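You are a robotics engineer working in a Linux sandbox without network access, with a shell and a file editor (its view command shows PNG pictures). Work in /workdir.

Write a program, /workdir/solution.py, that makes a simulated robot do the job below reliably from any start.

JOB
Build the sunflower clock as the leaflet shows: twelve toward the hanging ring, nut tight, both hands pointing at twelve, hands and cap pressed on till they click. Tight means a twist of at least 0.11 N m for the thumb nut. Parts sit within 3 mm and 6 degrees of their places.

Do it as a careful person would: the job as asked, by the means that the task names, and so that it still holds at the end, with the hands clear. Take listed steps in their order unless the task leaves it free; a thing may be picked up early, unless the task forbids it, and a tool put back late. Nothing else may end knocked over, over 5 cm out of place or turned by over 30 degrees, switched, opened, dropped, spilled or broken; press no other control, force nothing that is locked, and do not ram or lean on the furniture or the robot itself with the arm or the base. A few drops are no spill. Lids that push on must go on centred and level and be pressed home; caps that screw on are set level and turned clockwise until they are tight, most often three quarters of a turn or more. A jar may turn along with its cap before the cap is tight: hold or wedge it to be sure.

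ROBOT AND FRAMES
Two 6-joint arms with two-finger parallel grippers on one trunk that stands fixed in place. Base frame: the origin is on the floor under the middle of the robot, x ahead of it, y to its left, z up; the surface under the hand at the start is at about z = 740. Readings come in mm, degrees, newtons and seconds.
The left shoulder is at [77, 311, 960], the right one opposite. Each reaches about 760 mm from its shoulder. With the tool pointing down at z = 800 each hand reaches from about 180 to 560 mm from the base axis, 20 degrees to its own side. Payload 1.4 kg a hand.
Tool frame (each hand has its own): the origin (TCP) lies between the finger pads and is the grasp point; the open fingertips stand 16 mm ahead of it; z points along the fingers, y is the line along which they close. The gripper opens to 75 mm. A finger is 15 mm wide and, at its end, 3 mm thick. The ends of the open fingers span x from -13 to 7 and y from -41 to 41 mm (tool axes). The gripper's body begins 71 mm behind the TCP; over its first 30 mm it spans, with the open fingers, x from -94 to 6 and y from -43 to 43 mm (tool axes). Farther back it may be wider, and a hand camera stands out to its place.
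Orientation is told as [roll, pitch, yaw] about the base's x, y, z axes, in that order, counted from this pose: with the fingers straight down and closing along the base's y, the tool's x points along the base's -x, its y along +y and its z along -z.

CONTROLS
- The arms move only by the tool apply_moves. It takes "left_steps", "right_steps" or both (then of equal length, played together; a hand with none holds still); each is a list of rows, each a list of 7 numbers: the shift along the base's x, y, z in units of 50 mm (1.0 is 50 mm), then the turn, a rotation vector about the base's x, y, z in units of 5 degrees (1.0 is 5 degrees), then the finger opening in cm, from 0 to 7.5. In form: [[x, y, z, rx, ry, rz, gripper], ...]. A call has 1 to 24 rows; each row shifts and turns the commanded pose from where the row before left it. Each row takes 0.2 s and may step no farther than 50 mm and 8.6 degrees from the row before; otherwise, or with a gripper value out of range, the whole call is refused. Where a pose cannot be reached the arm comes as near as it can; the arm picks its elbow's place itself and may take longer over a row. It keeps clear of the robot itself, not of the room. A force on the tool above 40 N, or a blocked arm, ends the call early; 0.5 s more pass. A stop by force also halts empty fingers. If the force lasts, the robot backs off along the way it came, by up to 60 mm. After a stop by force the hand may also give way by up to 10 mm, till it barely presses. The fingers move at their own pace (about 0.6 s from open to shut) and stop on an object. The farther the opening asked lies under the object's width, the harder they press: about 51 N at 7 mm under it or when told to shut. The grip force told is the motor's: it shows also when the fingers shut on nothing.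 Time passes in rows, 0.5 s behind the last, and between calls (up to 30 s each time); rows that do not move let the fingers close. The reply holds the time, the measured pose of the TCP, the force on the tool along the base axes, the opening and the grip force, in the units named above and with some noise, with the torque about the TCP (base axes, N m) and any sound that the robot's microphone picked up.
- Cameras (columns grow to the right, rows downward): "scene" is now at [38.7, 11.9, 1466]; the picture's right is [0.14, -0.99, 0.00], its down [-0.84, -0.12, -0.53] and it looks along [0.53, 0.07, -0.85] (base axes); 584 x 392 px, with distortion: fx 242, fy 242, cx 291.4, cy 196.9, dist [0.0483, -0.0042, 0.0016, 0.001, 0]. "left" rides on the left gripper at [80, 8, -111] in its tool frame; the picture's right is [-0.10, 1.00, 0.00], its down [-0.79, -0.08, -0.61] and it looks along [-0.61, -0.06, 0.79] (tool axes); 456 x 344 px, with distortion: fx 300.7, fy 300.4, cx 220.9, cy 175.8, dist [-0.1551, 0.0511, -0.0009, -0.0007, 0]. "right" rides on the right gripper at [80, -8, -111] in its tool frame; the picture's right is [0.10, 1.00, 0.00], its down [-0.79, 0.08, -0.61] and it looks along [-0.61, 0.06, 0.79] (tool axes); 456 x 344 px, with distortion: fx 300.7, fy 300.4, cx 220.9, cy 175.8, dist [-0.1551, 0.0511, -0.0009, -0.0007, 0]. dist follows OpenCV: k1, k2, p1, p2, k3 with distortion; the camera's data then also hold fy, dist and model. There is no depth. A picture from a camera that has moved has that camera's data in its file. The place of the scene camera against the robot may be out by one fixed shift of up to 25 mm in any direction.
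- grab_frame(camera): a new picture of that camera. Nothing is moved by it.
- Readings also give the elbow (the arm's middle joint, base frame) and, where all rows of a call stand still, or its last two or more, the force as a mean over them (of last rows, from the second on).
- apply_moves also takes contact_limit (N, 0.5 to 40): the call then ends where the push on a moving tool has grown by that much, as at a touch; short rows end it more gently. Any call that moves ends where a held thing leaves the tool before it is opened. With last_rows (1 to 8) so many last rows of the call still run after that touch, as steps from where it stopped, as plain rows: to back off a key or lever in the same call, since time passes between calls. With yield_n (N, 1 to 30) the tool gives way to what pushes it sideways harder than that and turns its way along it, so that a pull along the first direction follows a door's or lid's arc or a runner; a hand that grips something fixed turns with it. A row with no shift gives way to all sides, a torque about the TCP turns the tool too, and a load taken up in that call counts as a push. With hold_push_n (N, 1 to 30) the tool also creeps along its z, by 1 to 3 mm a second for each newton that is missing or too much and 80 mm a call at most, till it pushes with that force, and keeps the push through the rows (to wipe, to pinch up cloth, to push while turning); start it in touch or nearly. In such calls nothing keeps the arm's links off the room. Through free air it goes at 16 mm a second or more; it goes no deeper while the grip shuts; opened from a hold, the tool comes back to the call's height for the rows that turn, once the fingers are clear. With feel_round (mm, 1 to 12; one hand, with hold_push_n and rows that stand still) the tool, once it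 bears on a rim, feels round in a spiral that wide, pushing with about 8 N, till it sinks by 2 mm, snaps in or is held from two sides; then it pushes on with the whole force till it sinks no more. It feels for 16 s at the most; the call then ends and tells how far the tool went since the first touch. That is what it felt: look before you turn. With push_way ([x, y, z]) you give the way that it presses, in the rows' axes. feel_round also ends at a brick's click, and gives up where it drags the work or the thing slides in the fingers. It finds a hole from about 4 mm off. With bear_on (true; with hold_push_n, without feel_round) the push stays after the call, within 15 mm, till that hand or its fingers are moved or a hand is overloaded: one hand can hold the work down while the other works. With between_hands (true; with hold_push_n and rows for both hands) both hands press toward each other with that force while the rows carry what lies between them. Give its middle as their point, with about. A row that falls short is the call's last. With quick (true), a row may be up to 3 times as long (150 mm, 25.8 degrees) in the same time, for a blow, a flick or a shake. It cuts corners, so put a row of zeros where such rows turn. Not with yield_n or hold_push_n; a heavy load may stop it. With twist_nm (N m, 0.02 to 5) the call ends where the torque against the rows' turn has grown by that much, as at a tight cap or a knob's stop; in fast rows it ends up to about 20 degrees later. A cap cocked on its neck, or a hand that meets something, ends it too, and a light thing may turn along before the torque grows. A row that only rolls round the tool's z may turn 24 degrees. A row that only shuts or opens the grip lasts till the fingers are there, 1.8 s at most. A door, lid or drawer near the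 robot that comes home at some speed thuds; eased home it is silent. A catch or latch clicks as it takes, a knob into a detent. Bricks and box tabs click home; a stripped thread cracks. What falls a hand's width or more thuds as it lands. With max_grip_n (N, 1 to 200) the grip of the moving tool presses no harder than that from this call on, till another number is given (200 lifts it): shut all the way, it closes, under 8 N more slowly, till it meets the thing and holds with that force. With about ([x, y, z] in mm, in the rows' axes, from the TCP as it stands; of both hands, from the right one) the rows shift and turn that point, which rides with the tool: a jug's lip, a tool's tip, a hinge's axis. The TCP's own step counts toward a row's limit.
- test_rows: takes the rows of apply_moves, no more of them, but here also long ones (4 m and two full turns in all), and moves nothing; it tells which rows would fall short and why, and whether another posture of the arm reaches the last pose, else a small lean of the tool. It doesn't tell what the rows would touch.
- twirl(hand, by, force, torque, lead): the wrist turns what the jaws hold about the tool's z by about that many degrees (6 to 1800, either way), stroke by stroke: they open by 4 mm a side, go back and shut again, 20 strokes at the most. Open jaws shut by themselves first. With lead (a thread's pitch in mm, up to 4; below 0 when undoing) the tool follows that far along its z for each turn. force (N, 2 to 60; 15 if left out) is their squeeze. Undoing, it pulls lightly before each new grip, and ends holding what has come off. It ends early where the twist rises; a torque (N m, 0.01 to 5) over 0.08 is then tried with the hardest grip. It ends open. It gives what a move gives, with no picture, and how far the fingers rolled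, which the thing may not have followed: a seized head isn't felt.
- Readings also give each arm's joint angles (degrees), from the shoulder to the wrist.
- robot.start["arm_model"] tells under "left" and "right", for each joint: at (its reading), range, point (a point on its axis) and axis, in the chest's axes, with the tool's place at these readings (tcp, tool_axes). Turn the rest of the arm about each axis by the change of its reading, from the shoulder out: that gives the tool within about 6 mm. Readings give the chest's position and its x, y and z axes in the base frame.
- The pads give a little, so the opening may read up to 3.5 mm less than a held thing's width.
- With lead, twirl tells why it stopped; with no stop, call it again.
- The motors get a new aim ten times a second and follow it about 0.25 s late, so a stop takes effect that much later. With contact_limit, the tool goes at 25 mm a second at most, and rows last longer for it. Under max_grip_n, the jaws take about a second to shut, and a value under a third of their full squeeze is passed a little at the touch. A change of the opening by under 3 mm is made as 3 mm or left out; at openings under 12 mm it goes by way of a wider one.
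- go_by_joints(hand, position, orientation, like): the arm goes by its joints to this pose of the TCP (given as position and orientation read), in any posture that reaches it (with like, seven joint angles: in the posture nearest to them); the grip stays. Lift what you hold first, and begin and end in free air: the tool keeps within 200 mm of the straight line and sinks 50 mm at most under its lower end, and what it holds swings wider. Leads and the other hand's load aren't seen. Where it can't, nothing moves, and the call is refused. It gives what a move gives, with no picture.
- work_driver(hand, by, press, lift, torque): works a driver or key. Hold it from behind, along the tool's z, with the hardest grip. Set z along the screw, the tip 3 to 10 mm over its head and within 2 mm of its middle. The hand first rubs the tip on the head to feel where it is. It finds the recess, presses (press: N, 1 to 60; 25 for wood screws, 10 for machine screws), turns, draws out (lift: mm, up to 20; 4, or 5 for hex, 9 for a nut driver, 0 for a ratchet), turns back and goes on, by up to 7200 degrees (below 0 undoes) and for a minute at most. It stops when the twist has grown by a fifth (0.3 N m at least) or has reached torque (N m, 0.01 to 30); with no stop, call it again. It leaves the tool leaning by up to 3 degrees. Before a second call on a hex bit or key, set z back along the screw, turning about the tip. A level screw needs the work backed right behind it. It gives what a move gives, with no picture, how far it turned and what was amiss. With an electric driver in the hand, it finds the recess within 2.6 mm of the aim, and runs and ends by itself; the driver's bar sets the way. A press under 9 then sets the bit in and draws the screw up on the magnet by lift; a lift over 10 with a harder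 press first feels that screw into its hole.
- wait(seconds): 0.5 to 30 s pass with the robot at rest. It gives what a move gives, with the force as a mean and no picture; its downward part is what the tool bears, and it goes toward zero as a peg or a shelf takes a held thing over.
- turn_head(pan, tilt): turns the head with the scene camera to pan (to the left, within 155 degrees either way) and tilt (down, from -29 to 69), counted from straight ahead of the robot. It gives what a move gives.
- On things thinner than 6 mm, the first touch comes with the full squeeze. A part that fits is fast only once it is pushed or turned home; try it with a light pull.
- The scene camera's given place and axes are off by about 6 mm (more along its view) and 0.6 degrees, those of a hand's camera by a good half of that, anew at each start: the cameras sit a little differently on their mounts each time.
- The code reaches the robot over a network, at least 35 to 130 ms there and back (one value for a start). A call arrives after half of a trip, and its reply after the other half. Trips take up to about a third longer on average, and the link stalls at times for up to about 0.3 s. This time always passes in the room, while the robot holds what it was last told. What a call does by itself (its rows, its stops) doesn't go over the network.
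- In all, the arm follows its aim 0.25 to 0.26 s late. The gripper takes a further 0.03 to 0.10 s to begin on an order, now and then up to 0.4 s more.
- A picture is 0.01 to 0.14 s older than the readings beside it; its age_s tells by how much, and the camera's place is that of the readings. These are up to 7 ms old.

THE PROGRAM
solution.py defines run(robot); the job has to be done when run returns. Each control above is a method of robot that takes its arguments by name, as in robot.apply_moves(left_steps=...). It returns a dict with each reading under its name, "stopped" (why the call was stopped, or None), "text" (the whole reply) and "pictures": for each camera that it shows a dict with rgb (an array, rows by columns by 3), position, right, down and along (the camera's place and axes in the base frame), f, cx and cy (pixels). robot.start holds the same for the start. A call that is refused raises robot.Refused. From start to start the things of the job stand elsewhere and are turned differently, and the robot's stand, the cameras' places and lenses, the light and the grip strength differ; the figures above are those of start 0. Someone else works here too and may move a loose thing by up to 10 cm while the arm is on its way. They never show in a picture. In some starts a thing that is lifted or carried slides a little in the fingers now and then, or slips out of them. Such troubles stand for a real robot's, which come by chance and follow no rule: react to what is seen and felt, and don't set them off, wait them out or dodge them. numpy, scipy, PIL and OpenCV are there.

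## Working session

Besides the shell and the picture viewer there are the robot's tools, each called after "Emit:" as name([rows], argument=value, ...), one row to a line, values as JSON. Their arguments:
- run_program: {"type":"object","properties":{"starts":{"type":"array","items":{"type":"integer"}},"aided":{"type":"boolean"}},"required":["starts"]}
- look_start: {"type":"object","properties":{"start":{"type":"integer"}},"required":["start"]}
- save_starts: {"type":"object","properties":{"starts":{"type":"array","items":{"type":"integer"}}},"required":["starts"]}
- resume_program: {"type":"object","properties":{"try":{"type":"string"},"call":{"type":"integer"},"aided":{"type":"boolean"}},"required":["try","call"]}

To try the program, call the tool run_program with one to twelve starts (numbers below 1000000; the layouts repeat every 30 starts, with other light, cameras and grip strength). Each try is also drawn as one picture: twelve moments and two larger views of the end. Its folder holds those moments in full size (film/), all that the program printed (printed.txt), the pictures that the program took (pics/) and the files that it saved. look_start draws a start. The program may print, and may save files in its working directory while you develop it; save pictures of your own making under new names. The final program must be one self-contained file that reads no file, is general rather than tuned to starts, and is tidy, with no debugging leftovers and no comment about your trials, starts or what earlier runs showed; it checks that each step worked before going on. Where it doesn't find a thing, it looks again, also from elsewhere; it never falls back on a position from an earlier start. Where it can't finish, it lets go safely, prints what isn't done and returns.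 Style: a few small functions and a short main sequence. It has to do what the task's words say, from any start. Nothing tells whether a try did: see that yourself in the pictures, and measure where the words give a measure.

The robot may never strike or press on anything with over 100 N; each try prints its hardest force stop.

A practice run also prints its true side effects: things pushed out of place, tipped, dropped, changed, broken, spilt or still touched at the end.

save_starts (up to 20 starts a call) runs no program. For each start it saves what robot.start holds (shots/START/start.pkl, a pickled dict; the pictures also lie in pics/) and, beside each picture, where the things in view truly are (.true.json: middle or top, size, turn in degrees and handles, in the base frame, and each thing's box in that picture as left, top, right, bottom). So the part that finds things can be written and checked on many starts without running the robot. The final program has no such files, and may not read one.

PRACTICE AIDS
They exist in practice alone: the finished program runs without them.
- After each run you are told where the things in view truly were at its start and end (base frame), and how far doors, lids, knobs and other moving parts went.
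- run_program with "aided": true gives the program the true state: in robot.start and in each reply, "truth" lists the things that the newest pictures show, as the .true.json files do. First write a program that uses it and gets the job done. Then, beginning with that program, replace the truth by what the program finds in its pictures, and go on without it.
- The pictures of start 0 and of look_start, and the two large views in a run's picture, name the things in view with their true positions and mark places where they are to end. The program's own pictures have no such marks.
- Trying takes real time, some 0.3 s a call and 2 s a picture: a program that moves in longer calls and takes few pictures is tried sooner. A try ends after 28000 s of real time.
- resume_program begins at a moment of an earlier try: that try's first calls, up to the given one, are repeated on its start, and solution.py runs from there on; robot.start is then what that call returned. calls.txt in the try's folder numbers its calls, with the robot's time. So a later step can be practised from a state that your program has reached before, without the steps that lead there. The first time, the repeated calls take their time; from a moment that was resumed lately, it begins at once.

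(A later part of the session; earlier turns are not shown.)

```bash
cd /workdir; cat src/c_vision.py
```

```text
# ---------------------------------------------------------------- seeing

def ramp(value, zero, one):
    return np.clip((value - zero) / (one - zero), 0, 1)


TINTS = {  # how much a hue, saturation and brightness look like each colour, from 0 to 1
    "yellow": lambda h, s, v: ramp(s * h, 8, 38) * (0.4 + 0.6 * ramp(h, 34, 42)) * ramp(h, 88, 70) * ramp(v, 0.1, 0.35),
    "green": lambda h, s, v: ramp(h, 50, 90) * ramp(h, 180, 150) * ramp(s, 0.1, 0.28),
    "orange": lambda h, s, v: ramp(h, 70, 48) * ramp(h, 10, 22) * ramp(s, 0.15, 0.85),
    "brass": lambda h, s, v: ramp(h, 70, 52) * ramp(h, 28, 38) * ramp(s, 0.3, 0.75) * ramp(v, 1.3, 0.5),
    "brown": lambda h, s, v: ramp(h, 44, 28) * ramp(h, -25, -5) * ramp(s, 0.08, 0.3) * ramp(v, 0.8, 0.45),
    "red": lambda h, s, v: ramp(abs(h), 20, 6) * ramp(s, 0.25, 0.65),
    "white": lambda h, s, v: ramp(v, 0.3, 1.0) * ramp(s, 0.45, 0.2),
    "grey": lambda h, s, v: ramp(s, 0.32, 0.2) * ramp(v, 0.15, 0.22) * ramp(v, 0.66, 0.56),
    "dark": lambda h, s, v: ramp(v, 0.6, 0.15) * ramp(s, 0.8, 0.3),
    "hole": lambda h, s, v: 1 - v ** 0.4,
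}


def tint(rgb, colour):
    h, s, v = np.moveaxis(cv2.cvtColor(np.float32(rgb), cv2.COLOR_RGB2HSV), -1, 0)
    return TINTS[colour](wrap(h - 90) + 90, s, v)


def white_balance(picture):
    rgb = picture["rgb"] / 255
    grey = rgb[(tint(rgb, "grey") > 0.5) & (rgb.max(2) > 0.3)]
    return np.median(grey[:, 1:2] / grey, axis=0) if len(grey) > 500 else np.ones(3)


def camera_pose(picture):
    pose = frame(picture["position"])
    pose[:3, :3] = Rotation.from_matrix(np.c_[picture["right"], picture["down"], picture["along"]]).as_matrix()
    return pose


class View:
    """A picture, the pose it was taken from, and the (shape, pose) pairs known to stand in it."""

    def __init__(self, picture, gains, pose, things=()):
        rgb = np.float32(picture["rgb"]) / 255
        self.rgb = np.float32(np.clip(rgb * (gains + (1 - gains) * ramp(rgb, 0.9, 1)), 0, 1))
        self.focal = np.array([picture["f"], picture.get("fy", picture["f"])])
        self.centre = np.array([picture["cx"], picture["cy"]])
        self.distortion = picture.get("dist", np.zeros(5))
        self.pose, self.things = pose, list(things)

    @property
    def eye(self):
        return self.pose[:3, 3]

    def project(self, points):
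        local = carry(inv(self.pose), points)
        x, y = np.moveaxis(np.clip(local[..., :2] / np.maximum(local[..., 2:], 1e-3), -3, 3), -1, 0)
        k1, k2, p1, p2, k3 = self.distortion
        rr = np.minimum(x * x + y * y, 3)
        scale = 1 + rr * (k1 + rr * (k2 + rr * k3))
        return np.stack([x * scale + 2 * p1 * x * y + p2 * (rr + 2 * x * x),
                         y * scale + 2 * p2 * x * y + p1 * (rr + 2 * y * y)], -1) * self.focal + self.centre

    def sample(self, pixels):
        return cv2.remap(self.rgb, np.float32(pixels), None, cv2.INTER_CUBIC,
                         borderMode=cv2.BORDER_REPLICATE).clip(0, 1)

    def covers(self, pixels):
        return np.all((pixels > 4) & (pixels < np.array(self.rgb.shape[1::-1]) - 5), axis=-1)

    def cast(self, points, extra=()):
        """Along the rays through the points: how far behind each the first thing lies, and its colour."""
        rays = points - self.eye
        ways = unit(rays)
        depth, colour = np.full(len(rays), np.inf), np.full(len(rays), "", "U8")
        for shape, pose in [*self.things, *extra]:
            eye = carry(inv(pose), self.eye)
            near = np.flatnonzero((ways @ (self.eye - pose[:3, 3])) ** 2 > eye @ eye - shape.radius ** 2)
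            distance, hit = shape.cast(eye, ways[near] @ pose[:3, :3])
            first = distance < depth[near]
            depth[near[first]], colour[near[first]] = distance[first], hit[first]
        return depth - norm(rays, axis=1), colour

    def look_up(self, points, extra=()):
        """The colours at a 2-D array of points, and which of them can be seen."""
        pixels = self.project(points)
        free = self.cast(points.reshape(-1, 3), extra)[0].reshape(points.shape[:2]) > -8
        return self.sample(pixels), self.covers(pixels) & free


def outline(view, shape, pose):
    """The marks on a shape's visible outline, with their colours and outward normals in the picture."""
    points = carry(pose, shape.marks[:, :3])
    way, one, other = (shape.marks[:, i:i + 3] @ pose[:3, :3].T for i in (3, 6, 9))
    rays = points - view.eye
    index = np.flatnonzero(((one * rays).sum(1) * (other * rays).sum(1) < 0) & view.covers(view.project(points)))
    points, rays, way = points[index], rays[index], way[index]
    out = unit(np.cross(rays, way))
    out *= (np.sign((out * (one + other)[index]).sum(1)) * (rays @ view.pose[:3, 2]) / view.focal[0])[:, None]
    colours = shape.colours[shape.marks[index, 12].astype(int)]
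    keep = np.isin(colours, [*TINTS, "metal"])
    for offset, allowance in ((-2.5, 10), (-1, 4), (1, 10), (3, 10)):
        behind, seen = view.cast(points + offset * out, [(shape, pose)])
        keep &= ((seen == colours) == (offset < 0)) & (behind > -allowance - 3 * norm(offset * out, axis=1))
    pixels = view.project(points)
    normals = unit(view.project(points + 0.1 * way) - pixels)[:, ::-1] * [1, -1]
    normals *= np.sign((normals * (view.project(points + out) - pixels)).sum(1))[:, None]
    return shape.marks[index[keep], :3], colours[keep], pixels[keep], normals[keep]


def find_edges(view, colours, pixels, normals, reach):
    """Along each normal: the offset in pixels at which the colour ends, and how sure that is."""
    steps = np.arange(-reach - 3, reach + 3.01, 0.5)
    lines = pixels[:, None] + steps[:, None] * normals[:, None]
    strips = sum(view.sample(lines + k * normals[:, None, ::-1] * [1, -1]) for k in (-1, 0, 1)) / 3
    drop = np.full(strips.shape[:2], 0.12)
    for colour in set(colours) - {"metal"}:
        own = tint(strips[colours == colour], colour)
        drop[colours == colour] = -6.3 * gaussian_filter1d(own, 2.5, axis=1, order=1)
    slope = norm(gaussian_filter1d(strips, 1.2, axis=1, order=1), axis=2)
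    peak = (slope >= np.roll(slope, 1, 1)) & (slope > np.roll(slope, -1, 1)) & (abs(steps) <= reach)
    best = (peak * drop * np.sqrt(slope) * np.exp(-0.5 * (steps / reach) ** 2)).argmax(1).clip(1, len(steps) - 2)
    row = np.arange(len(best))
    before, at, after = (slope[row, best + k] for k in (-1, 0, 1))
    fine = np.clip((before - after) / np.minimum(before - 2 * at + after, -1e-9), -1, 1) / 4
    return steps[best] + fine, ramp(drop[row, best], 0.02, 0.16) * ramp(at, 0.003, 0.012) * peak[row, best]


def edge_terms(view, shape, pose, reach):
    """Per outline mark: how it moves with the pose, how far off it is, and its weight."""
    marks, colours, pixels, normals = outline(view, shape, pose)
    if len(marks) == 0:
        return np.zeros((0, 8))
    slopes = rates(lambda change: (view.project(carry(nudge(pose, change), marks)) * normals).sum(1), np.zeros(6))
    return np.column_stack([slopes, *find_edges(view, colours, pixels, normals, reach)])


def fit(views, shape, guess, slack, reaches=(12, 8, 5, 3, 2, 2), axes=np.eye(4)):
    """The pose near a guess that lays the shape's outline on the pictures' edges, and the share that agrees.

    The slack tells how far the pose may stray along and round some axes that are fixed to the shape.
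    """
    pose, stray = guess, rates(lambda change: gap(axes, nudge(np.eye(4), change) @ axes) / slack, np.zeros(6))
    pull = stray.T @ stray
    for reach in reaches:
        terms = np.vstack([edge_terms(view, shape, pose, reach) for view in views])
        if len(terms) < 12:
            return pose, 0.0
        slopes, offsets, sure = terms[:, :6], terms[:, 6], terms[:, 7]
        change, back = np.zeros(6), gap(pose, guess)
        for scale in np.geomspace(reach, reach / 5, 6):
            weights = sure / (1 + ((offsets - slopes @ change) / scale) ** 2) ** 2
            change = np.linalg.solve(slopes.T @ (slopes * weights[:, None]) + pull,
                                     slopes.T @ (weights * offsets) + pull @ back)
        pose = nudge(pose, change)
    return pose, float(np.mean((sure > 0.2) & (abs(offsets - slopes @ change) < 1)))


def fit_round(view, shape, guess, slack, axes=np.eye(4)):
    """A close fit at the guess or, if that agrees clearly less, the best of some looser fits round it."""
    pose, share = fit([view], shape, guess, slack, (4, 3, 2, 2), axes)
    if share > 0.8:
        return pose, share
    starts = [frame(view.pose[:3, :2] @ shift) @ guess for shift in box((-4, 0, 4), (-4, 0, 4))]
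    other = max((fit([view], shape, start, slack, (10, 6, 4, 2, 2), axes) for start in starts), key=second)
    return other if other[1] > share + 0.12 else (pose, share)


def stencil(shape, colour, yaw, slant, step):
    """What a shape covers of a plan view, seen at a slant, and a band round that."""
    solids = [carry(frame(yaw=yaw), points) for own, points in shape.solids if own == colour]
    flat = [(points[:, :2] + points[:, 2:] * slant) / step for points in solids]
    band = max(2, round(6 / step))
    half = int(max(abs(points).max() for points in flat)) + band + 2
    inner = np.zeros((2 * half + 1, 2 * half + 1), np.uint8)
    for points in flat:
        cv2.fillConvexPoly(inner, cv2.convexHull(np.int32((points + half) * 16)), 1, shift=4)
    grown = cv2.dilate(inner, cv2.getStructuringElement(cv2.MORPH_ELLIPSE, (2 * band + 1, 2 * band + 1)))
    return np.float32(inner), np.float32(grown - inner)


def search(view, shape, colour, yaws, middle, half, step):
    """Yields (score, pose), best first, where the picture, laid flat, has a patch of that colour and shape."""
    x, y = np.meshgrid(*(np.arange(-reach, reach, step) for reach in half))
    points = np.stack([x, y, 0 * x], -1) + middle
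    rgb, seen = view.look_up(points)
    seen = cv2.erode(np.float32(seen), np.ones((5, 5)))
    wide = np.ones((int(shape.points[:, 1].max() / step) * 2 + 5,) * 2)
    own = cv2.morphologyEx(np.float32(tint(rgb, colour)), cv2.MORPH_TOPHAT, wide) * seen
    ray = middle - view.eye
    scores = []
    for yaw in yaws:
        means = []
        for mask in stencil(shape, colour, yaw, ray[:2] / max(-ray[2], 20), step):
            total, area = (cv2.filter2D(image, -1, mask, borderType=cv2.BORDER_CONSTANT) for image in (own, seen))
            means.append((total / np.maximum(area, 0.5), area / mask.sum()))
        scores.append((means[0][0] - means[1][0]) * ramp(means[0][1], 0.2, 0.8) * ramp(means[1][1], 0.1, 0.5))
    best, turn = np.max(scores, 0), np.argmax(scores, 0)
    while best.max() > 0:
        at = np.unravel_index(best.argmax(), best.shape)
        pose = frame(points[at], yaws[turn[at]])
        yield float(best[at]), pose
        best[norm(carry(inv(pose), points) / (1.3, 0.8, 1), axis=2) < shape.radius] = 0


Sighting = namedtuple("Sighting", "pose score part")


def closer_look(view, part, pose, slack, reaches):
    """Fits a part to a patch of its colour, in each way that it may lie there."""
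    guesses = [(part, pose)] + [(part, pose @ frame((10, 0, 0), 180))] * (part is PETAL)
    if part is CAP:
        guesses += [(CAP_ON_SIDE, pose @ frame(yaw=yaw)) for yaw in range(0, 360, 30)]
    pose, share, part = max(((*fit([view], kind.shape, guess, slack, reaches), kind) for kind, guess in guesses),
                            key=lambda one: one[1] + 0.05 * one[2].upright)
    if part is CAP:
        middle, rim = view.sample(view.project(carry(pose, [lathe((1, 12)), lathe((5, 12))])))[..., 0].mean(1)
        part = CAP_ON_TOP if middle < 0.55 * rim else CAP
    if part is FACE:
        pose, match = toward_twelve(view, pose)
        share *= ramp(match, 0.2, 0.5)
    return Sighting(pose, share, part)


def spot(view, part, middle, half, step, count, resting):
    """The likeliest few sightings of a part; resting(pose) tells the height and slack it has there."""
    found = []
    reaches = np.geomspace(2 + 6 * view.focal[0] / norm(middle - view.eye), 2, 5)
    for score, pose in itertools.islice(search(view, part.shape, part.colour, part.yaws, middle, half, step), count):
        height, slack = resting(pose)
        ray = pose[:3, 3] - view.eye
        seen = closer_look(view, part, frame(ray * (height - pose[2, 3]) / ray[2]) @ pose, slack, reaches)
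        found.append(seen._replace(score=min(2 * score, 1) * seen.score))
    return sorted(found, key=second, reverse=True)


def toward_ring(view, clock):
    """A clock pose, turned so that it points at the hanging ring."""
    circles = np.array([lathe((radius, 0)) + RING for radius in (12, 5, 19)])
    shifted = np.vstack([circles + (x, y, 0) for x in (-2, 0, 2) for y in (-2, 0, 2)])

    def contrast(pose):
        rgb, seen = view.look_up(carry(pose, shifted))
        on, inside, outside = np.moveaxis(rgb[..., 2].reshape(9, 3, -1), 1, 0)
        return np.mean(on - np.maximum(inside, outside), axis=1).max() * seen.mean()

    return max((clock @ frame(yaw=yaw) for yaw in range(0, 360, 45)), key=contrast)


@functools.cache
def dial():
    """Points in rings round the face, and how light its numerals and its pointer make each."""
    drawing, font = np.zeros((700, 700), np.float32), cv2.FONT_HERSHEY_SIMPLEX
    for hour in range(1, 13):
        width, height = cv2.getTextSize(str(hour), font, 2.6, 10)[0]
        x, y = 350 + 258 * np.sin(hour * np.pi / 6), 350 - 258 * np.cos(hour * np.pi / 6)
        cv2.putText(drawing, str(hour), (int(x - width / 2) + 3, int(y + height / 2) - 4), font, 2.6, 1, 10)
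    cv2.fillConvexPoly(drawing, np.array([(350, 145), (325, 190), (375, 190)]), 1)
    points = np.array([lathe((radius, 5.5), sides=720) for radius in range(28, 63)])
    pixels = np.float32(350 - 5 * points[..., 1::-1])
    light = cv2.remap(cv2.GaussianBlur(drawing, (0, 0), 5), pixels, None, cv2.INTER_LINEAR)
    return points, light - light.mean()


def toward_twelve(view, face):
    """A face pose, turned so that it points at the twelve, and how well the numerals match."""
    points, drawn = dial()
    rgb, seen = view.look_up(carry(face, points))
    light = (rgb[..., 2] - rgb[..., 2][seen].sum() / max(seen.sum(), 1)) * seen
    match = np.fft.irfft(np.fft.rfft(light) * np.fft.rfft(drawn).conj()).sum(0)
    return face @ frame(yaw=match.argmax() / 2), match.max() / (norm(light) * norm(drawn) + 1e-9)
```

```bash
cd /workdir; cat src/d_arm.py
```

```text
# ---------------------------------------------------------------- moving

CRUISE = 885.0  # height of the tool between places
STIFFNESS = np.array([80, 80, 80, 20, 20, 10]) * 1000 * np.radians(1) ** 2  # N mm for one degree squared
FRICTION = np.array([[-0.5, -1.9, -1.1, -1.15, -0.75, -0.7], [0.5, 1.3, 1.1, 1.15, 0.75, 0.7]])
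LIMITS = np.array([140, 110, 170, 85.5, 85, 116])
HOME = np.array([0, 30, 90, 60, 0, 0])


class Arm:
    """An arm whose readings are off by errors, and whose aim has to lead them against friction."""

    def __init__(self, robot, side):
        self.robot, self.side = robot, side
        self.errors, self.leads, self.clicked = np.zeros(9), FRICTION.copy(), False
        self.read(robot.start)
        self.aim, self.opening = self.joints, 75.0
        self.held, self.hold, self.picture = None, None, None
        picture = robot.start["pictures"][side]
        self.gains = white_balance(picture)
        self.mount = self.told_mount = inv(self.pose) @ camera_pose(picture)

    @property
    def pose(self):
        return self.pose_at(self.joints, self.errors)

    @property
    def bears(self):
        """Whether the shoulder leans on something."""
        return (self.aim - self.joints)[1] > 2.3

    def offset(self, errors):
        """The errors are six joint angles and a shift; in the home posture the angles don't move the tool."""
        return errors[6:] + (tool_pose(self.side, HOME) - tool_pose(self.side, HOME + errors[:6]))[:3, 3]

    def pose_at(self, q, errors):
        """The tool's true pose at some joint readings."""
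        return frame(self.offset(errors)) @ tool_pose(self.side, q + errors[:6])

    def joints_at(self, pose):
        """The joint readings that bring the tool truly to a pose, or as near as is safe."""
        pose = tool_pose(self.side, np.clip(joints_for(self.side, pose), -LIMITS, LIMITS))
        return np.clip(joints_for(self.side, frame(-self.offset(self.errors)) @ pose) - self.errors[:6], -LIMITS, LIMITS)

    def read(self, reply):
        s, side = SIDES[self.side], self.side
        a = reply[side + "_joint angles"]
        q = np.array([-s * a[0], a[1], a[3], a[4], s * (a[5] - 90), s * a[6]])
        miss = reply[side + "_position"] - tool_pose(side, q)[:3, 3]
        self.joints = q + np.linalg.pinv(rates(lambda x: tool_pose(side, x)[:3, 3], q)) @ miss
        self.width, self.force, self.angles = reply[side + "_width"], np.array(reply[side + "_wrist_force"]), a
        self.twist = reply[side + "_ft_torque"][2]
        self.listen(reply)

    def listen(self, reply):
        self.clicked |= "snap" in reply["text"] or "click" in reply["text"]
        return reply

    def play(self, aims, rest=1):
        """Sends the aim through a list of joint vectors, a row each where the step allows."""
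        poses, rows = [tool_pose(self.side, q) for q in (self.aim, *aims, *[aims[-1]] * rest)], []
        for a, b in zip(poses, poses[1:]):
            shift, turn = b[:3, 3] - a[:3, 3], a[:3, :3] @ gap(a, b)[3:]
            count = int(max(norm(shift) / 49, norm(turn) / 8.5)) + 1
            rows += [[*(shift / count / 50), *(turn / count / 5), self.opening / 10]] * count
        self.aim, self.picture = aims[-1], None
        for first in range(0, len(rows), 24):
            reply = self.robot.apply_moves(**{self.side + "_steps": np.array(rows[first:first + 24]).tolist()})
            self.read(reply)
            if reply["stopped"] or "now the measured one" in reply["text"]:
                self.aim = self.joints
                raise Missed(f"the {self.side} arm was stopped: {reply['stopped']}")

    def renew_aim(self):
        """Tells the aim outright, since it drifts when it is told by steps."""
        pose = tool_pose(self.side, self.aim)
        turn = Rotation.from_matrix((pose @ FLIP)[:3, :3]).as_euler("xyz", degrees=True)
        with contextlib.suppress(self.robot.Refused):
            self.read(self.robot.go_by_joints(hand=self.side, position=pose[:3, 3].tolist(),
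                                              orientation=turn.tolist(), like=self.angles))

    def follow(self, path, rest=1, learn=True):
        """Takes the joints along a path, and learns how far each one lags."""
        aims, aim, last, run = [], self.aim, self.joints, np.zeros(6)
        for q in path:
            step = np.where(abs(q - last) > np.where((q - last) * run > 0, 0, 0.06), q - last, 0)
            run = np.where(step * run < 0, 0, run) + step
            aim = np.where(step != 0, q + np.where(step > 0, self.leads[1], self.leads[0]), aim)
            last = last + step
            aims.append(aim)
        self.play(aims, rest)
        if learn:
            lag = np.clip(self.aim - self.joints, FRICTION - 0.8, FRICTION + 0.8)
            self.leads += (run * [[-1], [1]] > 1) * (lag - self.leads) / 2

    def edge(self, point, shift, turn=0.0):
        """Shifts a point of the tool a little: sideways and round with the wrist, down with the shoulder."""
        def place(q):
            pose = self.pose_at(q, self.errors)
            return np.r_[carry(pose, point), wrap(heading(pose) - facing)]

        facing, step, lag = heading(self.pose), np.zeros(6), self.aim - self.joints
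        slopes = rates(place, self.joints)
        step[1] = shift[2] / slopes[2, 1]
        step[3:] = np.linalg.solve(slopes[[0, 1, 3], 3:], (np.r_[shift, turn] - slopes @ step)[[0, 1, 3]])
        step[5] *= turn != 0
        step[3:5] = np.linalg.solve(slopes[:2, 3:5], shift[:2] - slopes[:2, [1, 5]] @ step[[1, 5]])
        lead = 0.7 * np.where(step > 0, self.leads[1], self.leads[0])
        lag = np.where((abs(step) > 0.04) & ((lead - lag) * step > 0), lead, lag)
        lag[3:] = np.clip(lag, *(1.3 * self.leads))[3:]
        lag[[0, 2]] = 0
        self.play([self.joints + lag + step], rest=1)

    def settle(self, point, place, tolerance=0.8):
        """Edges a point of the tool to a place near it, and no higher than it is."""
        for _ in range(5):
            miss = place - carry(self.pose, point)
            if norm(miss[:2]) < tolerance and miss[2] > -2:
                return
            self.edge(point, np.r_[miss[:2], min(miss[2], 0)])

    def push(self, force, rest=1):
        """Bears down with a force in newtons, without a sideways part."""
        give = -force * rates(lambda q: tool_pose(self.side, q)[2:3, 3], self.joints)[0] / STIFFNESS
        end = self.joints + give + np.clip(give, *self.leads)
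        self.play(np.linspace(self.aim, end, int(abs(end - self.aim).max() / 1.5) + 2)[1:], rest)

    def press(self, force):
        """Bears down by the arm's own control, which can press harder."""
        self.picture = None
        rows = [[0] * 6 + [self.opening / 10]] * 12
        self.read(self.robot.apply_moves(**{self.side + "_steps": rows}, hold_push_n=force, push_way=[0, 0, -1]))
        self.aim = self.joints
        self.renew_aim()

    def above(self, pose, height, point=TIP):
        """A pose from which shoulder and wrist alone lower a point of the tool straight down into another."""
        q, place = self.joints_at(pose), carry(pose, point) + (0, 0, height)
        for _ in range(3):
            slopes = rates(lambda x: carry(self.pose_at(x, self.errors), point), q)[:, [1, 3, 4]]
            q[[1, 3, 4]] += np.linalg.solve(slopes, place - carry(self.pose_at(q, self.errors), point))
        return self.pose_at(q, self.errors)

    def line(self, start, end, speed):
        """The joints along a straight way, which begins and ends slowly."""
        change, swing = gap(start, end), abs(self.joints_at(end) - self.joints_at(start))[:3].max()
        count = int(max(norm(change[:3]) / speed, norm(change[3:]) / 6, swing * 6 / speed) * 1.5) + 2
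        shares = np.sin(np.arange(1, count + 1) / count * np.pi / 2) ** 2
        return [self.joints_at(between(start, end, share)) for share in shares]

    def slide(self, pose, speed=20, **options):
        self.follow(self.line(self.pose, pose, speed), **options)

    def travel(self, pose):
        """Goes up, over at cruising height, and down to a pose."""
        over = [raised(end, max(0, CRUISE - end[2, 3])) for end in (self.pose, pose)]
        start, end = (joints_for(self.side, p) for p in over)
        count = int(max(apart(*over) / 40, abs(end - start).max() / 7)) + 1
        across = [tool_pose(self.side, q) for q in np.linspace(start, end, count + 1)[1:]]
        self.follow(self.line(self.pose, over[0], 40)
                    + [self.joints_at(raised(p, max(0, CRUISE - p[2, 3]))) for p in across]
                    + self.line(over[1], pose, 40), rest=0)
        self.renew_aim()

    def park(self):
        away = frame((270, 440 * SIDES[self.side], 1010), pitch=-15) @ FLIP
        if apart(self.pose, away) > 25:
            self.travel(away)

    def set_opening(self, opening):
        self.opening = opening
        self.play([self.aim], rest=1)

    def look(self, things=()):
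        self.picture = self.picture or self.listen(self.robot.grab_frame(camera=self.side))["pictures"][self.side]
        self.joints = joints_for(self.side, camera_pose(self.picture) @ inv(self.told_mount))
        own = [(fingers(round(self.width)), self.pose), (PALM, self.pose)]
        return View(self.picture, self.gains, self.pose @ self.mount, [*own, *things])

    def find_fingers(self):
        """Finds out how the camera sits, from where it sees the open fingers."""
        view = self.look()
        shape = view.things.pop(0)[0]
        seen, share = fit([view], shape, self.pose, (5, 5, 5, 0.3, 0.3, 0.3), (20, 12, 8, 5, 3, 2, 2))
        if share > 0.4:
            self.mount = inv(seen) @ view.pose
```

```bash
cd /workdir; cat src/e_bench.py
```

```text
# ---------------------------------------------------------------- knowing where things are

LOOSE = FACE, PETAL, HOUR, MINUTE, CAP, NUT
ASKEW = 40, 40, 30, 8, 8, 10  # how far a thing may seem out of place before an arm's errors are known


class Thing:
    def __init__(self, part, pose):
        self.part, self.pose = part, pose


class Relief:
    """The heights of what stands on the table, each widened a little, or much."""

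    def __init__(self, things):
        heights = np.full((900, 500), TABLE, np.float32)
        solids = [carry(pose, points) for shape, pose in things for _, points in shape.solids]
        for points in sorted(solids, key=lambda points: points[:, 2].max()):
            cv2.fillConvexPoly(heights, cv2.convexHull(np.int32(points[:, :2] / 2 + (0.5, 450.5))), points[:, 2].max())
        self.maps = {wide: cv2.dilate(heights, np.ones((wide + 1,) * 2)) for wide in (2, 12)}

    def under(self, points, wide=2):
        x, y = np.clip(points[:, :2] / 2 + (0.5, 450.5), 0, (499, 899)).astype(int).T
        return self.maps[wide][y, x]

    def resting(self, part, pose):
        """The height at which a part would lie at a place, and how far its pose may differ from that."""
        rim = carry(pose, part.shape.marks[::4, :3])
        heights = self.under(np.vstack([rim + shift for shift in box((-4, 4), (-4, 4), [0])]))
        low, high = np.percentile(np.where(heights > CRUISE, TABLE, heights), (0, 95))
        if part is BACK:
            return STAR, (5, 5, 2, 0.5, 0.5, 10)
        return (low + high) / 2, (5, 5, 3, 0.7, 0.7, 10) if high - low < 1 else (5, 5, 5, 8, 8, 10)


class Bench:
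    """The arms, and what is known of the things on the table."""

    def __init__(self, robot):
        self.robot, self.arms = robot, [Arm(robot, side) for side in SIDES]
        self.tray, self.clock = None, Thing(BACK, None)
        self.loose, self.mounted = [], []  # mounted things have their poses in the clock's axes
        self.gone = []  # things that were not where they seemed to be
        self.scene_shift, self.state = np.zeros(3), None
        self.doubt = np.diag(np.square([0.4, 0.7, 0.7, 4, 2.5, 2.5, 3, 3, 4] * 2 + [30] * 3))  # see learn_errors

    def things(self, but=None):
        """The (shape, pose) pairs of the parts."""
        held = {arm.held: arm.pose @ arm.hold for arm in self.arms if arm.held}
        parts = [(thing, held.get(thing, thing.pose)) for thing in (self.clock, *self.loose)]
        parts += [(thing, self.clock.pose @ thing.pose) for thing in self.mounted]
        return [(thing.part.shape, pose) for thing, pose in parts if thing is not but]

    def relief(self, but=None):
        return Relief([(TRAY, self.tray), (ROUND_TRAY, self.tray), (STAND, np.eye(4)), *self.things(but)])

    def missing(self, part):
        return (8 if part is PETAL else 1) - sum(thing.part.name == part.name for thing in self.loose + self.mounted)

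    def find(self, part):
        """The loose things of a kind."""
        for _ in range(2):
            if found := [thing for thing in self.loose if thing.part.name == part.name]:
                return found
            self.gather()
        raise Missed(f"the {part.name} was not found")

    def is_on(self, part):
        return sum(thing.part is part for thing in self.mounted) == (8 if part is PETAL else 1)

    @property
    def work_spot(self):
        """A place on the board that both hands reach well."""
        return np.array([self.tray[0, 3] - 100, 10, STAR])

    def nearest_arm(self, thing):
        return min(self.arms, key=lambda arm: norm(thing.pose[:3, 3] - shoulder(arm.side)))

    def use(self, arm):
        for other in self.arms:
            if other is not arm:
                other.park()

    def spot_clock(self, view, middle, half, step, slack):
        """Searches a picture for the clock, by its face once that is on, else by its hub."""
        part, seat = (FACE, FACE_SEAT) if self.is_on(FACE) else (BACK, np.eye(4))
        height = STAR + seat[2, 3]
        found = spot(view, part, np.r_[middle[:2], height], half, step, 1, lambda _: (height, slack))
        if not found:
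            raise Missed("the clock was not seen")
        return found[0].pose @ inv(seat), found[0].score

    def overview(self):
        """A picture of the whole table, and the middle and half the size of what is to be searched in it."""
        self.use(None)
        picture = self.robot.grab_frame(camera="scene")["pictures"]["scene"]
        view = View(picture, white_balance(picture), frame(self.scene_shift) @ camera_pose(picture))
        _, guess = next(search(view, TRAY, "grey", range(-12, 13, 3), np.array([550, 50, BOARD]), (330, 700), 8))
        tray, share = fit([view], TRAY, guess, (40, 40, 15, 0.2, 0.2, 1), (20, 12, 8, 5, 3, 2, 2))
        if share < 0.35:
            raise Missed("the board was not seen")
        self.tray = level(tray, BOARD)
        view.pose = self.tray @ inv(tray) @ view.pose
        return view, carry(self.tray, (-90, 0, 0)), (295, 510), 2.5

    def clock_from_above(self):
        view, *field = self.overview()
        clock, score = self.spot_clock(view, *field, (5, 5, 2, 0.1, 0.1, 10))
        if score < 0.3:
            raise Missed("the clock was not seen")
        return clock if self.is_on(FACE) else toward_ring(view, clock)

    def survey(self, view, *field):
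        """Searches a picture for the parts whose places aren't known."""
        own = view.things
        for part in filter(self.missing, LOOSE):
            view.things = [*own, (ROUND_TRAY, self.tray), *self.things()]
            gone = [thing.pose for thing in self.gone if thing.part.name == part.name]
            found = spot(view, part, *field, self.missing(part) + 2, functools.partial(self.relief().resting, part))
            self.loose += [Thing(seen.part, seen.pose) for seen in found
                           if seen.score > 0.4 and all(apart(seen.pose, pose) > 25 for pose in gone)][:self.missing(part)]

    def gather(self):
        """Looks for missing parts with the head, and then with the hands from all round."""
        self.survey(*self.overview())
        for arm, swing in itertools.product(self.arms, (-40, -5, 25)):
            if any(map(self.missing, LOOSE)):
                base = frame(shoulder(arm.side), swing * SIDES[arm.side])
                self.use(arm)
                arm.travel(base @ frame((300, 0, 0), pitch=0) @ FLIP)
                self.survey(arm.look(), carry(base, (400, 0, BOARD - base[2, 3])), (260, 260), 1.5)
        self.gone = []

    def calibrate(self):
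        """Finds the arms' errors from views of the clock, and then the scene camera's."""
        self.robot.turn_head(pan=5, tilt=58)
        self.clock.pose = self.clock_from_above()
        for arm in self.arms:
            arm.find_fingers()
            self.use(arm)
            for back, height, turn, pitch in ((260, 990, 0, -15), (150, 930, 40, -14), (90, 890, 0, -20),
                                              (150, 900, -40, -26)):
                place = self.clock.pose[:3, 3]
                arm.travel(frame((*place[:2], height), bearing(place - shoulder(arm.side)) + turn)
                           @ frame((-back, 0, 0), pitch=pitch) @ FLIP)
                self.sight_clock(arm, ASKEW)
                self.learn_errors(arm, moved=False)
        self.scene_shift[:2] += (self.clock.pose - self.clock_from_above())[:2, 3]
        self.clock.pose = self.clock_from_above()
        self.gather()

    def sight_clock(self, arm, slack=(10, 10, 5, 0.7, 0.7, 10)):
        """Looks where the clock is, and searches round that place if it isn't there."""
        view, last = arm.look(), self.clock.pose
        own = view.things

        def match(guess):
            self.clock.pose = guess
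            view.things = own + self.things(but=self.clock)
            return fit([view], BACK_SHAPE, guess, slack)

        pose, share = match(last)
        if share < 0.65:
            view.things = own
            found = self.spot_clock(view, last[:3, 3], (250, 250), 2, slack)[0]
            if not self.is_on(FACE):
                found = found @ frame(yaw=45 * round(wrap(heading(last) - heading(found)) / 45))
            guesses = [found] + [swung(last, view.eye, found[:3, 3]) @ frame(yaw=yaw) for yaw in (0, -10, 10)]
            pose, share = max([(pose, share), *map(match, guesses[:4 if slack is ASKEW else 1])], key=second)
        self.clock.pose = pose if share > 0.5 else last
        if share <= 0.5:
            raise Missed("the clock is not where it was")

    def read_dial(self, arm):
        """The heading of the twelve. The star looks the same every 45 degrees, so the numerals settle the clock's."""
        face, match = toward_twelve(arm.look(self.things()[1:]), self.clock.pose @ FACE_SEAT)
        if match < 0.3:
            raise Missed("the numerals were not seen")
        self.clock.pose = self.clock.pose @ frame(yaw=45 * round(wrap(heading(face) - heading(self.clock.pose)) / 45))
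        return wrap(heading(face) - heading(self.clock.pose))

    def learn_errors(self, arm, moved=True):
        """The clock, as just seen, lies level at a known height; a Kalman filter draws the arms' errors from that."""
        seen, own = inv(arm.pose) @ self.clock.pose, np.arange(9) + 9 * self.arms.index(arm)

        def miss(x):
            return gap(frame((x[18], x[19], STAR), x[20]), arm.pose_at(arm.joints, x[own]) @ seen)

        if self.state is None or moved:
            self.state = np.r_[self.arms[0].errors, self.arms[1].errors, self.clock.pose[:2, 3],
                               heading(self.clock.pose)]
        slopes = rates(miss, self.state)
        for moved in (moved, True):
            doubt = self.doubt + np.diag(np.square([0.05] * 18 + [50.0 * moved] * 3))
            weights = inv(slopes @ doubt @ slopes.T + np.diag(np.square([1.5] * 3 + [0.3] * 3)))
            if miss(self.state) @ weights @ miss(self.state) < 40:
                break
        gain, before = doubt @ slopes.T @ weights, self.state
        for _ in range(3):
            self.state = before - gain @ (miss(self.state) - slopes @ (self.state - before))
        self.doubt = doubt - gain @ slopes @ doubt
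        self.arms[0].errors, self.arms[1].errors = self.state[:9], self.state[9:18]
        self.clock.pose = arm.pose @ seen

    def sight_hold(self, arm, slack=(1, 0.5, 1, 0.5, 1, 1)):
        """Looks how the held part sits in the hand, where it may slide and turn between the pads."""
        pose, share = fit_round(arm.look(self.things(but=arm.held)), arm.held.part.shape, arm.pose @ arm.hold, slack,
                                inv(arm.hold) @ frame(TIP - (0, 0, 5)))
        if share < 0.22:
            raise Missed(f"the {arm.held.part.name} is not in the hand")
        arm.hold = inv(arm.pose) @ pose

    def sight(self, arm, thing):
        """Makes sure of a thing's pose from close by."""
        if thing is self.clock:
            return self.sight_clock(arm)
        pose, share = fit_round(arm.look(self.things(but=thing)), thing.part.shape, thing.pose, (4, 4, 2, 0.7, 0.7, 3))
        if share < 0.5:
            raise Missed(f"the {thing.part.name} is not where it was")
        thing.pose = pose

    def locate(self, arm, thing):
        """Looks closely for a thing round its last place."""
        if thing is self.clock:
            self.sight_clock(arm)
            return self.learn_errors(arm)
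        view = arm.look(self.things(but=thing))
        resting = functools.partial(self.relief(but=thing).resting, thing.part)
        found = spot(view, thing.part if thing.part.upright else CAP, thing.pose[:3, 3], (130, 130), 1.5, 3, resting)
        seen = max(found, key=lambda seen: seen.score - apart(seen.pose, thing.pose) / 300, default=None)
        if seen is None or seen.score < 0.5:
            self.loose.remove(thing)
            self.gone.append(thing)
            raise Missed(f"the {thing.part.name} is not where it was")
        thing.pose, thing.part = seen.pose, seen.part


# ---------------------------------------------------------------- choosing grips

ROOM = 7  # between an open finger and the part
PITCHES = (-10, 3, -22, -34, 16, 28)
BODY = np.vstack([box(range(-94, 11, 20), range(-48, 49, 16), [-68]), box((58, 80, 102), (-30, -10, 10, 30), (-89, -133)),
                  box((-85, -5), (-40, 40), (-160, -240))])
Plan = namedtuple("Plan", "arm tool target kind")


def grip(part, turn, pitch):
    """The tool's pose in a part's axes, with the fingertips' lowest edge at the part's hold."""
    return frame(part.hold + np.array([0, 0, abs(pitch) * 0.07]), turn, pitch) @ FLIP @ frame(-TIP)


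def strain(relief, arm, tool, opening, rise=0):
    """How awkward a tool pose is; infinite if it, or a rise above it, is out of reach or something is in the way."""
    top = raised(tool, rise)
    if norm(tool[:3, 3] - shoulder(arm.side)) > 790 or (margin := joint_margin(q := joints_for(arm.side, top))) < 0:
        return np.inf
    if (margin := min(margin, joint_margin(arm.joints_at(top)))) < 0:
        return np.inf
    tips, body = carry(tool, fingers(opening).marks[::5, :3]), carry(tool, BODY)
    sunk = (relief.under(tips) - tips[:, 2]).max()
    if sunk > 6 or (relief.under(body, 12) - body[:, 2]).max() > -6:
        return np.inf
    return 10 / (margin + 3) + max(sunk, 0) / 3 + abs(tilt(tool @ FLIP) - 10) / 15 + abs(q[5]) / 300


def holds(relief, part, poses, ways, rise=0):
    """For each (arm, turn, pitch) that can hold a part at one of some poses: the least strain, and that pose."""
    best = {}
    for way in ways:
        tool = grip(part, *way[1:])
        costs = [strain(relief, way[0], pose @ tool, part.width + 2 * ROOM, rise) for pose in poses]
        if min(costs, default=np.inf) < np.inf:
            best[way] = min(costs), poses[np.argmin(costs)]
    return best


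def alike(part, pose):
    """The poses of a part that can't be told from one pose."""
    return [pose @ frame(yaw=yaw) for yaw in (ALL_ROUND if len(part.turns) == 1 else [0])]


def spare_places(bench, relief, thing):
    """Free, flat places for a thing, clear of the clock's way to the work spot; the nearest come first."""
    radius = thing.part.shape.radius
    way = np.linspace(bench.clock.pose[:2, 3], bench.work_spot[:2], 8)
    disc = lathe(*[(r, 0) for r in np.linspace(3, max(radius + 6, 35), 6)], sides=30)
    places = []
    for place in box(range(250, 600, 15), bench.tray[1, 3] + np.arange(-450, 451, 15), [0]):
        heights = relief.under(place + disc)
        if np.ptp(heights) < 1 and heights[0] < BOARD + 1 and norm(way - place[:2], axis=1).min() > 155 + radius:
            places.append(place + (0, 0, heights[0]))

    def awkward(place):
        return norm(place - thing.pose[:3, 3]) / 3 + max(60, min(abs(norm(place - shoulder(s)) - 480) for s in SIDES))

    chosen = []
    for place in sorted(places, key=awkward):
        if all(norm(place - other) > 60 for other in chosen):
            chosen.append(place)
    return chosen[:8]


def plan(bench, thing, goal, aside=False):
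    """How to take a thing to its goal, or else to a place from which it can be taken there. None if out of reach."""
    part, relief = thing.part, bench.relief(but=thing)
    ways = list(itertools.product(bench.arms, part.turns, PITCHES if part.upright else (-34, -22, 45)))
    takes = holds(relief, part, alike(part, thing.pose), ways)
    if part.upright:
        ways = [(arm, turn, pitch) for arm, turn, pitch in ways
                if (part is not PETAL or turn == 180) and (part.width > 30 or part is BACK or pitch >= -22)]
        sets = holds(relief, part, alike(part, goal), ways, part.entries[0][0] + 5)
    else:
        place = spare_places(bench, relief, thing)[0] + (0, 0, 8)
        sets = holds(relief, part, [frame(place, yaw, -75) @ frame((0, 0, -7)) for yaw in ALL_ROUND], ways)

    def best(first, then):
        return min(((way, first[way][0] + then[way][0]) for way in first if way in then), key=second, default=(None, 50))

    way, target = best(takes, sets)[0], None
    if way and not aside:
        target = sets[way][1]
    elif takes and part is not BACK:
        least = np.inf
        for rank, place in enumerate(spare_places(bench, relief, thing)):
            for yaw in range(0, 360, 30) if len(part.turns) > 1 else [0]:
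                there = holds(relief, part, alike(part, frame(place, yaw)), {**takes, **sets})
                (one, cost), more = best(takes, there), best(there, sets)[1]
                if one and cost + more + rank / 8 < least:
                    way, target, least = one, there[one][1], cost + more + rank / 8
            if least < 3 + rank:
                break
    if target is not None:
        thing.pose = takes[way][1]
        kind = "set" if apart(target, goal) < 1 else "move"
        return Plan(way[0], thing.pose @ grip(part, *way[1:]), target, kind)


def plan_drag(bench, thing):
    """How to draw a thing that can't be gripped to a spare place, with the shut fingers' tips on top of it."""
    part, relief = thing.part, bench.relief(but=thing)
    arm = bench.nearest_arm(thing)
    outline_points = carry(thing.pose, part.shape.marks[::4, :3])
    floor = relief.under(outline_points).max()

    def bumps(place):
        shifts = np.linspace(0, place - thing.pose[:3, 3], 20)
        return sum(relief.under(outline_points + shift, 12).max() > max(floor, BOARD) + 1 for shift in shifts) + (
            20 * (place[2] > floor + 1))

    place = min(spare_places(bench, relief, thing), key=bumps)
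    target = frame(place, heading(thing.pose))
    options = []
    for touch, lean, turn in itertools.product(part.touches, (-25, 0, 20, 30, 38, 45, 50), (0, 90, -90)):
        point = carry(thing.pose, touch)
        tool = frame(point, bearing(point - shoulder(arm.side)), -lean) @ frame(yaw=turn) @ FLIP @ frame(-TIP)
        overhang = floor - relief.under(point + box((-6, 6), (-6, 6), [0])).min()
        options.append((tool, strain(relief, arm, tool, 0) + norm(touch[:2] - part.hold[:2]) / 30 + overhang / 4))
    tool, cost = min(options, key=second)
    if cost == np.inf:
        raise Missed(f"the {part.name} is out of reach")
    return Plan(arm, tool, target, "drag")
```

```bash
cd /workdir; cat src/f_steps.py
```

```text
# ---------------------------------------------------------------- handling

HOVER, TRIES = 60, 5
PECKS = [(0, 0), (0, 0), (1, 0), (-1, 0), (0, 1), (0, -1), (1.5, 1.5), (-1.5, -1.5), (1.5, -1.5), (-1.5, 1.5)]


def close_in(bench, thing, choose):
    """Hovers over a thing and looks at it closely, till the plan chosen for it stays the same."""
    step = choose()
    for _ in range(4):
        bench.use(step.arm)
        step.arm.opening = 75
        step.arm.travel(raised(step.tool, HOVER))
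        bench.locate(step.arm, thing)
        last, step = step, choose()
        if step.arm is last.arm and abs(gap(last.tool, step.tool)).max() < 40:
            return step
    raise Missed(f"no grip on the {thing.part.name} was found")


def pick(bench, thing, arm, tool):
    """Grips a thing, with the fingertips down on what it lies on."""
    part, hold = thing.part, inv(thing.pose) @ tool
    arm.opening = part.width + 2 * ROOM
    arm.slide(raised(tool, 22))
    bench.sight(arm, thing)
    place = carry(thing.pose @ hold, TIP)
    arm.settle(TIP, place + (0, 0, 4))
    arm.edge(TIP, (place - carry(arm.pose, TIP)) * (0, 0, 1) - (0, 0, 0 if part is BACK else 4))
    if (carry(arm.pose, TIP) - place)[2] > 4:
        raise Missed(f"the fingers did not get down beside the {part.name}")
    arm.set_opening(0)
    if abs(arm.width + 1 - part.width) > 4:
        raise Missed(f"the {part.name} was not caught")
    arm.held, arm.hold = thing, inv(arm.pose) @ thing.pose


def let_go(arm, rise=30):
    if arm.held:
        arm.held.pose, arm.held = arm.pose @ arm.hold, None
    arm.set_opening(min(arm.width + 2 * ROOM, 75))
    arm.slide(raised(arm.pose, rise))


def lift(bench, thing, arm, tool):
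    pick(bench, thing, arm, tool)
    tips = carry(arm.pose, box((-2, 6), [0], [16]))
    guess = arm.pose @ arm.hold
    guess[2, 3] = tips[:, 2].min() - thing.part.hold[2]
    arm.hold = inv(arm.pose) @ guess
    bench.sight_hold(arm, (3, 3, 0.5, 0.5, 1, 10))
    arm.slide(raised(arm.pose, 15))


def set_down(arm, pose):
    tool = pose @ inv(arm.hold)
    arm.travel(raised(tool, 12))
    arm.slide(raised(tool, -6), 8, learn=False)
    let_go(arm)


def drag(thing, arm, tool, target):
    """Draws a thing along with the shut fingers' tips on top of it."""
    arm.opening = 0
    arm.slide(raised(tool, 12))
    arm.slide(raised(tool, -8), 8, learn=False)
    point = carry(tool, TIP) + target[:3, 3] - thing.pose[:3, 3]
    point[2] = carry(tool, TIP)[2]
    end = frame(point, bearing(point - shoulder(arm.side)), -10) @ FLIP @ frame(-TIP)
    arm.follow(arm.line(raised(tool, -8), raised(end, -8), 12), learn=False)
    arm.slide(raised(arm.pose, 30))
    thing.pose = target


def fetch(bench, thing, goal, aside=False):
    """Takes a thing into a hand that can bring it to its goal, or else only moves it out of the way."""
    for _ in range(7):
        step = close_in(bench, thing, lambda: plan(bench, thing, goal, aside) or plan_drag(bench, thing))
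        if step.kind == "drag":
            drag(thing, *step[:3])
            continue
        lift(bench, thing, step.arm, step.tool)
        if step.kind == "set":
            return step.arm, inv(goal) @ step.target
        set_down(step.arm, step.target)
        thing.pose = level(thing.pose, thing.pose[2, 3])
        if aside:
            return None
    raise Missed(f"the {thing.part.name} can't be brought to its place")


def shift_clock(bench, goal):
    """Slides the clock back over the board by its boss."""
    step = close_in(bench, bench.clock, lambda: plan(bench, bench.clock, goal))
    pick(bench, bench.clock, step.arm, step.tool)
    end = goal @ inv(step.arm.hold)
    step.arm.slide(end, 15, learn=False)
    step.arm.slide(frame((end - step.arm.pose)[:3, 3] * (1, 1, 0)) @ end, 15, learn=False)  # against its friction
    step.arm.push(0)
    let_go(step.arm, HOVER)
    bench.sight_clock(step.arm)


def lower(bench, arm, seat, point, entry, tolerance):
    """Lowers the held part by eye, in small steps, and tells whether it got in at a height over its seat."""
    waits = 6
    while True:
        bench.sight_clock(arm)
        goal, pose = bench.clock.pose @ seat, arm.pose @ arm.hold
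        shift, turn = carry(goal, point) - carry(pose, point), wrap(heading(goal) - heading(pose))
        clear, turn = -shift[2] - entry, turn * (abs(turn) > 0.8 and len(arm.held.part.turns) > 1)
        if clear < -2.5 or arm.bears:
            return clear < -2.5
        drop = np.clip(clear * 0.6, 2, 10)
        if clear < 2.5 and waits and (norm(shift[:2]) > tolerance or turn):
            waits, drop = waits - 1, 0
        arm.edge(carry(arm.hold, point), np.r_[shift[:2], -drop], turn)


def over(bench, arm, seat, height):
    """The tool's pose with the held part at a height over its seat."""
    entry = arm.held.part.entries[-1][0]
    return arm.above(raised(bench.clock.pose @ seat, entry) @ inv(arm.hold), height - entry, arm.hold[:3, 3])


def approach(bench, arm, seat, aside=0):
    """Brings the held part over its seat, or beside it, and looks at both."""
    arm.travel(over(bench, arm, seat, arm.held.part.entries[0][0] + 22) @ frame((0, aside, 0)))
    bench.sight_hold(arm)
    bench.locate(arm, bench.clock)
    arm.slide(over(bench, arm, seat, arm.held.part.entries[0][0] + (22 if aside else 12)))


def insert(bench, arm, seat, entries, point=ORIGIN):
    """Threads a point of the held part through some entries."""
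    for entry, tolerance in entries:
        for peck in PECKS:
            if lower(bench, arm, seat @ frame((*peck, 0)), point, entry, tolerance):
                break
            arm.slide(over(bench, arm, seat, entry + 5))
        else:
            raise Missed(f"the {arm.held.part.name} did not go in")


def rest_on(bench, arm, seat):
    arm.slide(raised(arm.pose, (over(bench, arm, seat, -3) - arm.pose)[2, 3]), 6, learn=False)


def misfit(bench, arm, thing, seat):
    """How far a part on the clock is from its seat, in mm and in degrees."""
    goal = bench.clock.pose @ seat
    pose, share = fit_round(arm.look(bench.things(but=thing)), thing.part.shape, goal, (5, 5, 2, 3, 3, 5))
    if share < 0.4:
        raise Missed(f"the {thing.part.name} is not seen on the clock")
    if thing.part is FACE:
        pose = toward_twelve(arm.look(bench.things(but=thing)), pose)[0]
    return pose, norm(gap(goal, pose)[:3]), norm(gap(goal, pose)[3:])


def mount(bench, arm, seat, check=True):
    """Lets go of the held part, and makes sure that it sits on its seat."""
    thing = arm.held
    let_go(arm, 45)
    bench.sight_clock(arm)
    if check:
        thing.pose, shift, turn = misfit(bench, arm, thing, seat)
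        if shift > 2.7 or turn > 4.5:
            raise Missed(f"the {thing.part.name} does not sit right")
    bench.loose.remove(thing)
    thing.pose = seat
    bench.mounted.append(thing)


def stroke(bench, arm, start, end, height):
    """Turns the hand round the clock's axis; a turn of 0 faces away from the shoulder."""
    middle = carry(bench.clock.pose, (0, 0, height))
    turns = np.linspace(start, end, int(abs(end - start) / 8.1) + 2)[1:] + bearing(middle - shoulder(arm.side))
    arm.follow([arm.joints_at(frame(middle, turn) @ grip(NUT, 0, -10)) for turn in turns], learn=False)


def free_hand(bench, arm):
    """Puts back what a hand holds, and forgets the place of what it has lost."""
    thing = arm.held
    if thing in bench.loose and arm.width > thing.part.width - 5:
        arm.slide(raised(arm.pose, max(CRUISE - arm.pose[2, 3], 5)), 10)
        set_down(arm, thing.pose)
    elif thing in bench.loose:
        bench.loose.remove(thing)
    let_go(arm, np.clip(CRUISE - arm.pose[2, 3], 5, 45))


def attempt(bench, step, *details):
    """Tries a step till it works, and clears up after each miss."""
    for tries in range(TRIES):
        try:
            if tries:
                for arm in bench.arms:
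                    free_hand(bench, arm)
                if bench.clock.pose is not None and any(map(bench.missing, LOOSE)):
                    bench.gather()
            return step(bench, *details)
        except Missed as trouble:
            print(f"Missed: {trouble}.")
    raise Missed(f"gave up after {TRIES} tries")


# ---------------------------------------------------------------- the steps

def free_slot(bench, petal, clock):
    """The free slot that suits the hand nearest to a petal, and how far it is turned from facing that hand."""
    side = bench.nearest_arm(petal).side
    facing = bearing(shoulder(side) - clock[:3, 3])
    slots = [(slot, wrap(heading(clock @ slot) - facing)) for slot in SLOTS
             if all(thing.pose is not slot for thing in bench.mounted)]
    return min(slots, key=lambda one: SIDES[side] * one[1] if abs(one[1]) < 85 else 100 + abs(one[1]))


def centre_clock(bench):
    """Brings the clock back to where both hands reach it."""
    goal = frame(bench.work_spot, heading(bench.clock.pose))
    way = np.linspace(bench.clock.pose[:2, 3], goal[:2, 3], 6)
    for thing in bench.loose:
        distances = norm(carry(thing.pose, thing.part.shape.points)[:, None, :2] - way, axis=2).min(0)
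        if distances[-1] < 150 or distances.min() < 100:
            place = goal @ free_slot(bench, thing, goal)[0] if thing.part is PETAL else raised(goal, 10)
            fetch(bench, thing, place, aside=True)
    if apart(bench.clock.pose, goal) > 20:
        shift_clock(bench, goal)


def set_petal(bench):
    def rank(thing):
        distance = apart(thing.pose, bench.clock.pose)
        return distance > 150, bench.nearest_arm(thing).side == "left", distance

    petal = min(bench.find(PETAL), key=rank)
    slot, turn = free_slot(bench, petal, bench.clock.pose)
    if abs(turn) > 85:
        shift_clock(bench, frame(bench.work_spot, heading(bench.clock.pose) - np.clip(turn, -110, 110)))
        slot, turn = free_slot(bench, petal, bench.clock.pose)
    arm, _ = fetch(bench, petal, bench.clock.pose @ slot)
    approach(bench, arm, slot)
    insert(bench, arm, slot, PETAL.entries, np.array([-37.0, 0, 0]))
    rest_on(bench, arm, slot)
    mount(bench, arm, slot)


def set_face(bench):
    arm, _ = fetch(bench, bench.find(FACE)[0], bench.clock.pose @ FACE_SEAT)
    approach(bench, arm, FACE_SEAT, 130 * SIDES[arm.side])
    for height in (62, 45, 25):  # the face hides the clock till it is well down
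        arm.settle(arm.hold[:3, 3], carry(bench.clock.pose @ FACE_SEAT, (0, 0, height)), 1.5)
    insert(bench, arm, FACE_SEAT, FACE.entries[1:])
    rest_on(bench, arm, FACE_SEAT)
    mount(bench, arm, FACE_SEAT)


def set_nut(bench):
    arm, turn = fetch(bench, bench.find(NUT)[0], bench.clock.pose @ NUT_SEAT)
    seat = NUT_SEAT @ turn
    approach(bench, arm, seat)
    insert(bench, arm, seat, NUT.entries[:1])
    lower(bench, arm, seat, ORIGIN, *NUT.entries[1])
    mount(bench, arm, NUT_SEAT, check=False)


def tighten_nut(bench):
    """Turns the nut clockwise, stroke by stroke, till the twist is well over what it takes to run it down."""
    arm, height, twists = bench.nearest_arm(bench.clock), NUT_SEAT[2, 3] + 2, []
    middle = carry(bench.clock.pose, (0, 0, height))
    start = frame(middle, bearing(middle - shoulder(arm.side)) - 90) @ grip(NUT, 0, -10)
    bench.use(arm)
    arm.opening = 44
    arm.travel(raised(start, 50))
    bench.locate(arm, bench.clock)
    arm.slide(raised(start, 8), 10)
    for _ in range(22):
        stroke(bench, arm, -90, 100, height + 2)
        bench.sight_clock(arm)
        arm.set_opening(22)
        for turn in range(100, -90, -38):
            stroke(bench, arm, turn, turn - 38, height)
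            twists.append((arm.twist - 0.175 * (arm.aim - arm.joints)[5]) / 2)
            bench.sight_clock(arm)
            if len(twists) > 5 and min(twists[-2:]) > np.median(twists) + 0.12:
                return let_go(arm, 45)
        arm.set_opening(44)
    raise Missed("the nut did not get tight")


def press_on(bench, part):
    """Sets a hand or the cap on the pin, and presses it till it clicks."""
    seat = {HOUR.name: HOUR_SEAT, MINUTE.name: MINUTE_SEAT, CAP.name: CAP_SEAT}[part.name]
    arm, turn = fetch(bench, bench.find(part)[0], bench.clock.pose @ seat)
    seat = seat @ turn
    approach(bench, arm, seat)
    bench.read_dial(arm)
    arm.clicked = False
    insert(bench, arm, seat, part.entries[:1])
    for entry in part.entries[1:]:
        lower(bench, arm, seat, ORIGIN, *entry)
    for force in (4, 8, 12, 16, 20, 24):
        if not arm.clicked:
            arm.push(force)
    if not arm.clicked:
        arm.press(30)
    arm.push(0)
    if not arm.clicked:
        raise Missed(f"the {part.name} did not click")
    mount(bench, arm, seat, check=False)


def run(robot):
    bench = Bench(robot)
    try:
        attempt(bench, Bench.calibrate)
        attempt(bench, centre_clock)
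        for part, step in ((PETAL, set_petal), (FACE, set_face), (NUT, set_nut)):
            while not bench.is_on(part):
                attempt(bench, step)
        if not bench.is_on(HOUR):
            attempt(bench, tighten_nut)
        for part in (HOUR, MINUTE, CAP):
            if not bench.is_on(part):
                attempt(bench, press_on, part)
    except Missed as trouble:
        print(f"Not done: {trouble}.")
    for arm in bench.arms:
        with contextlib.suppress(Missed):
            free_hand(bench, arm)
            arm.park()
```

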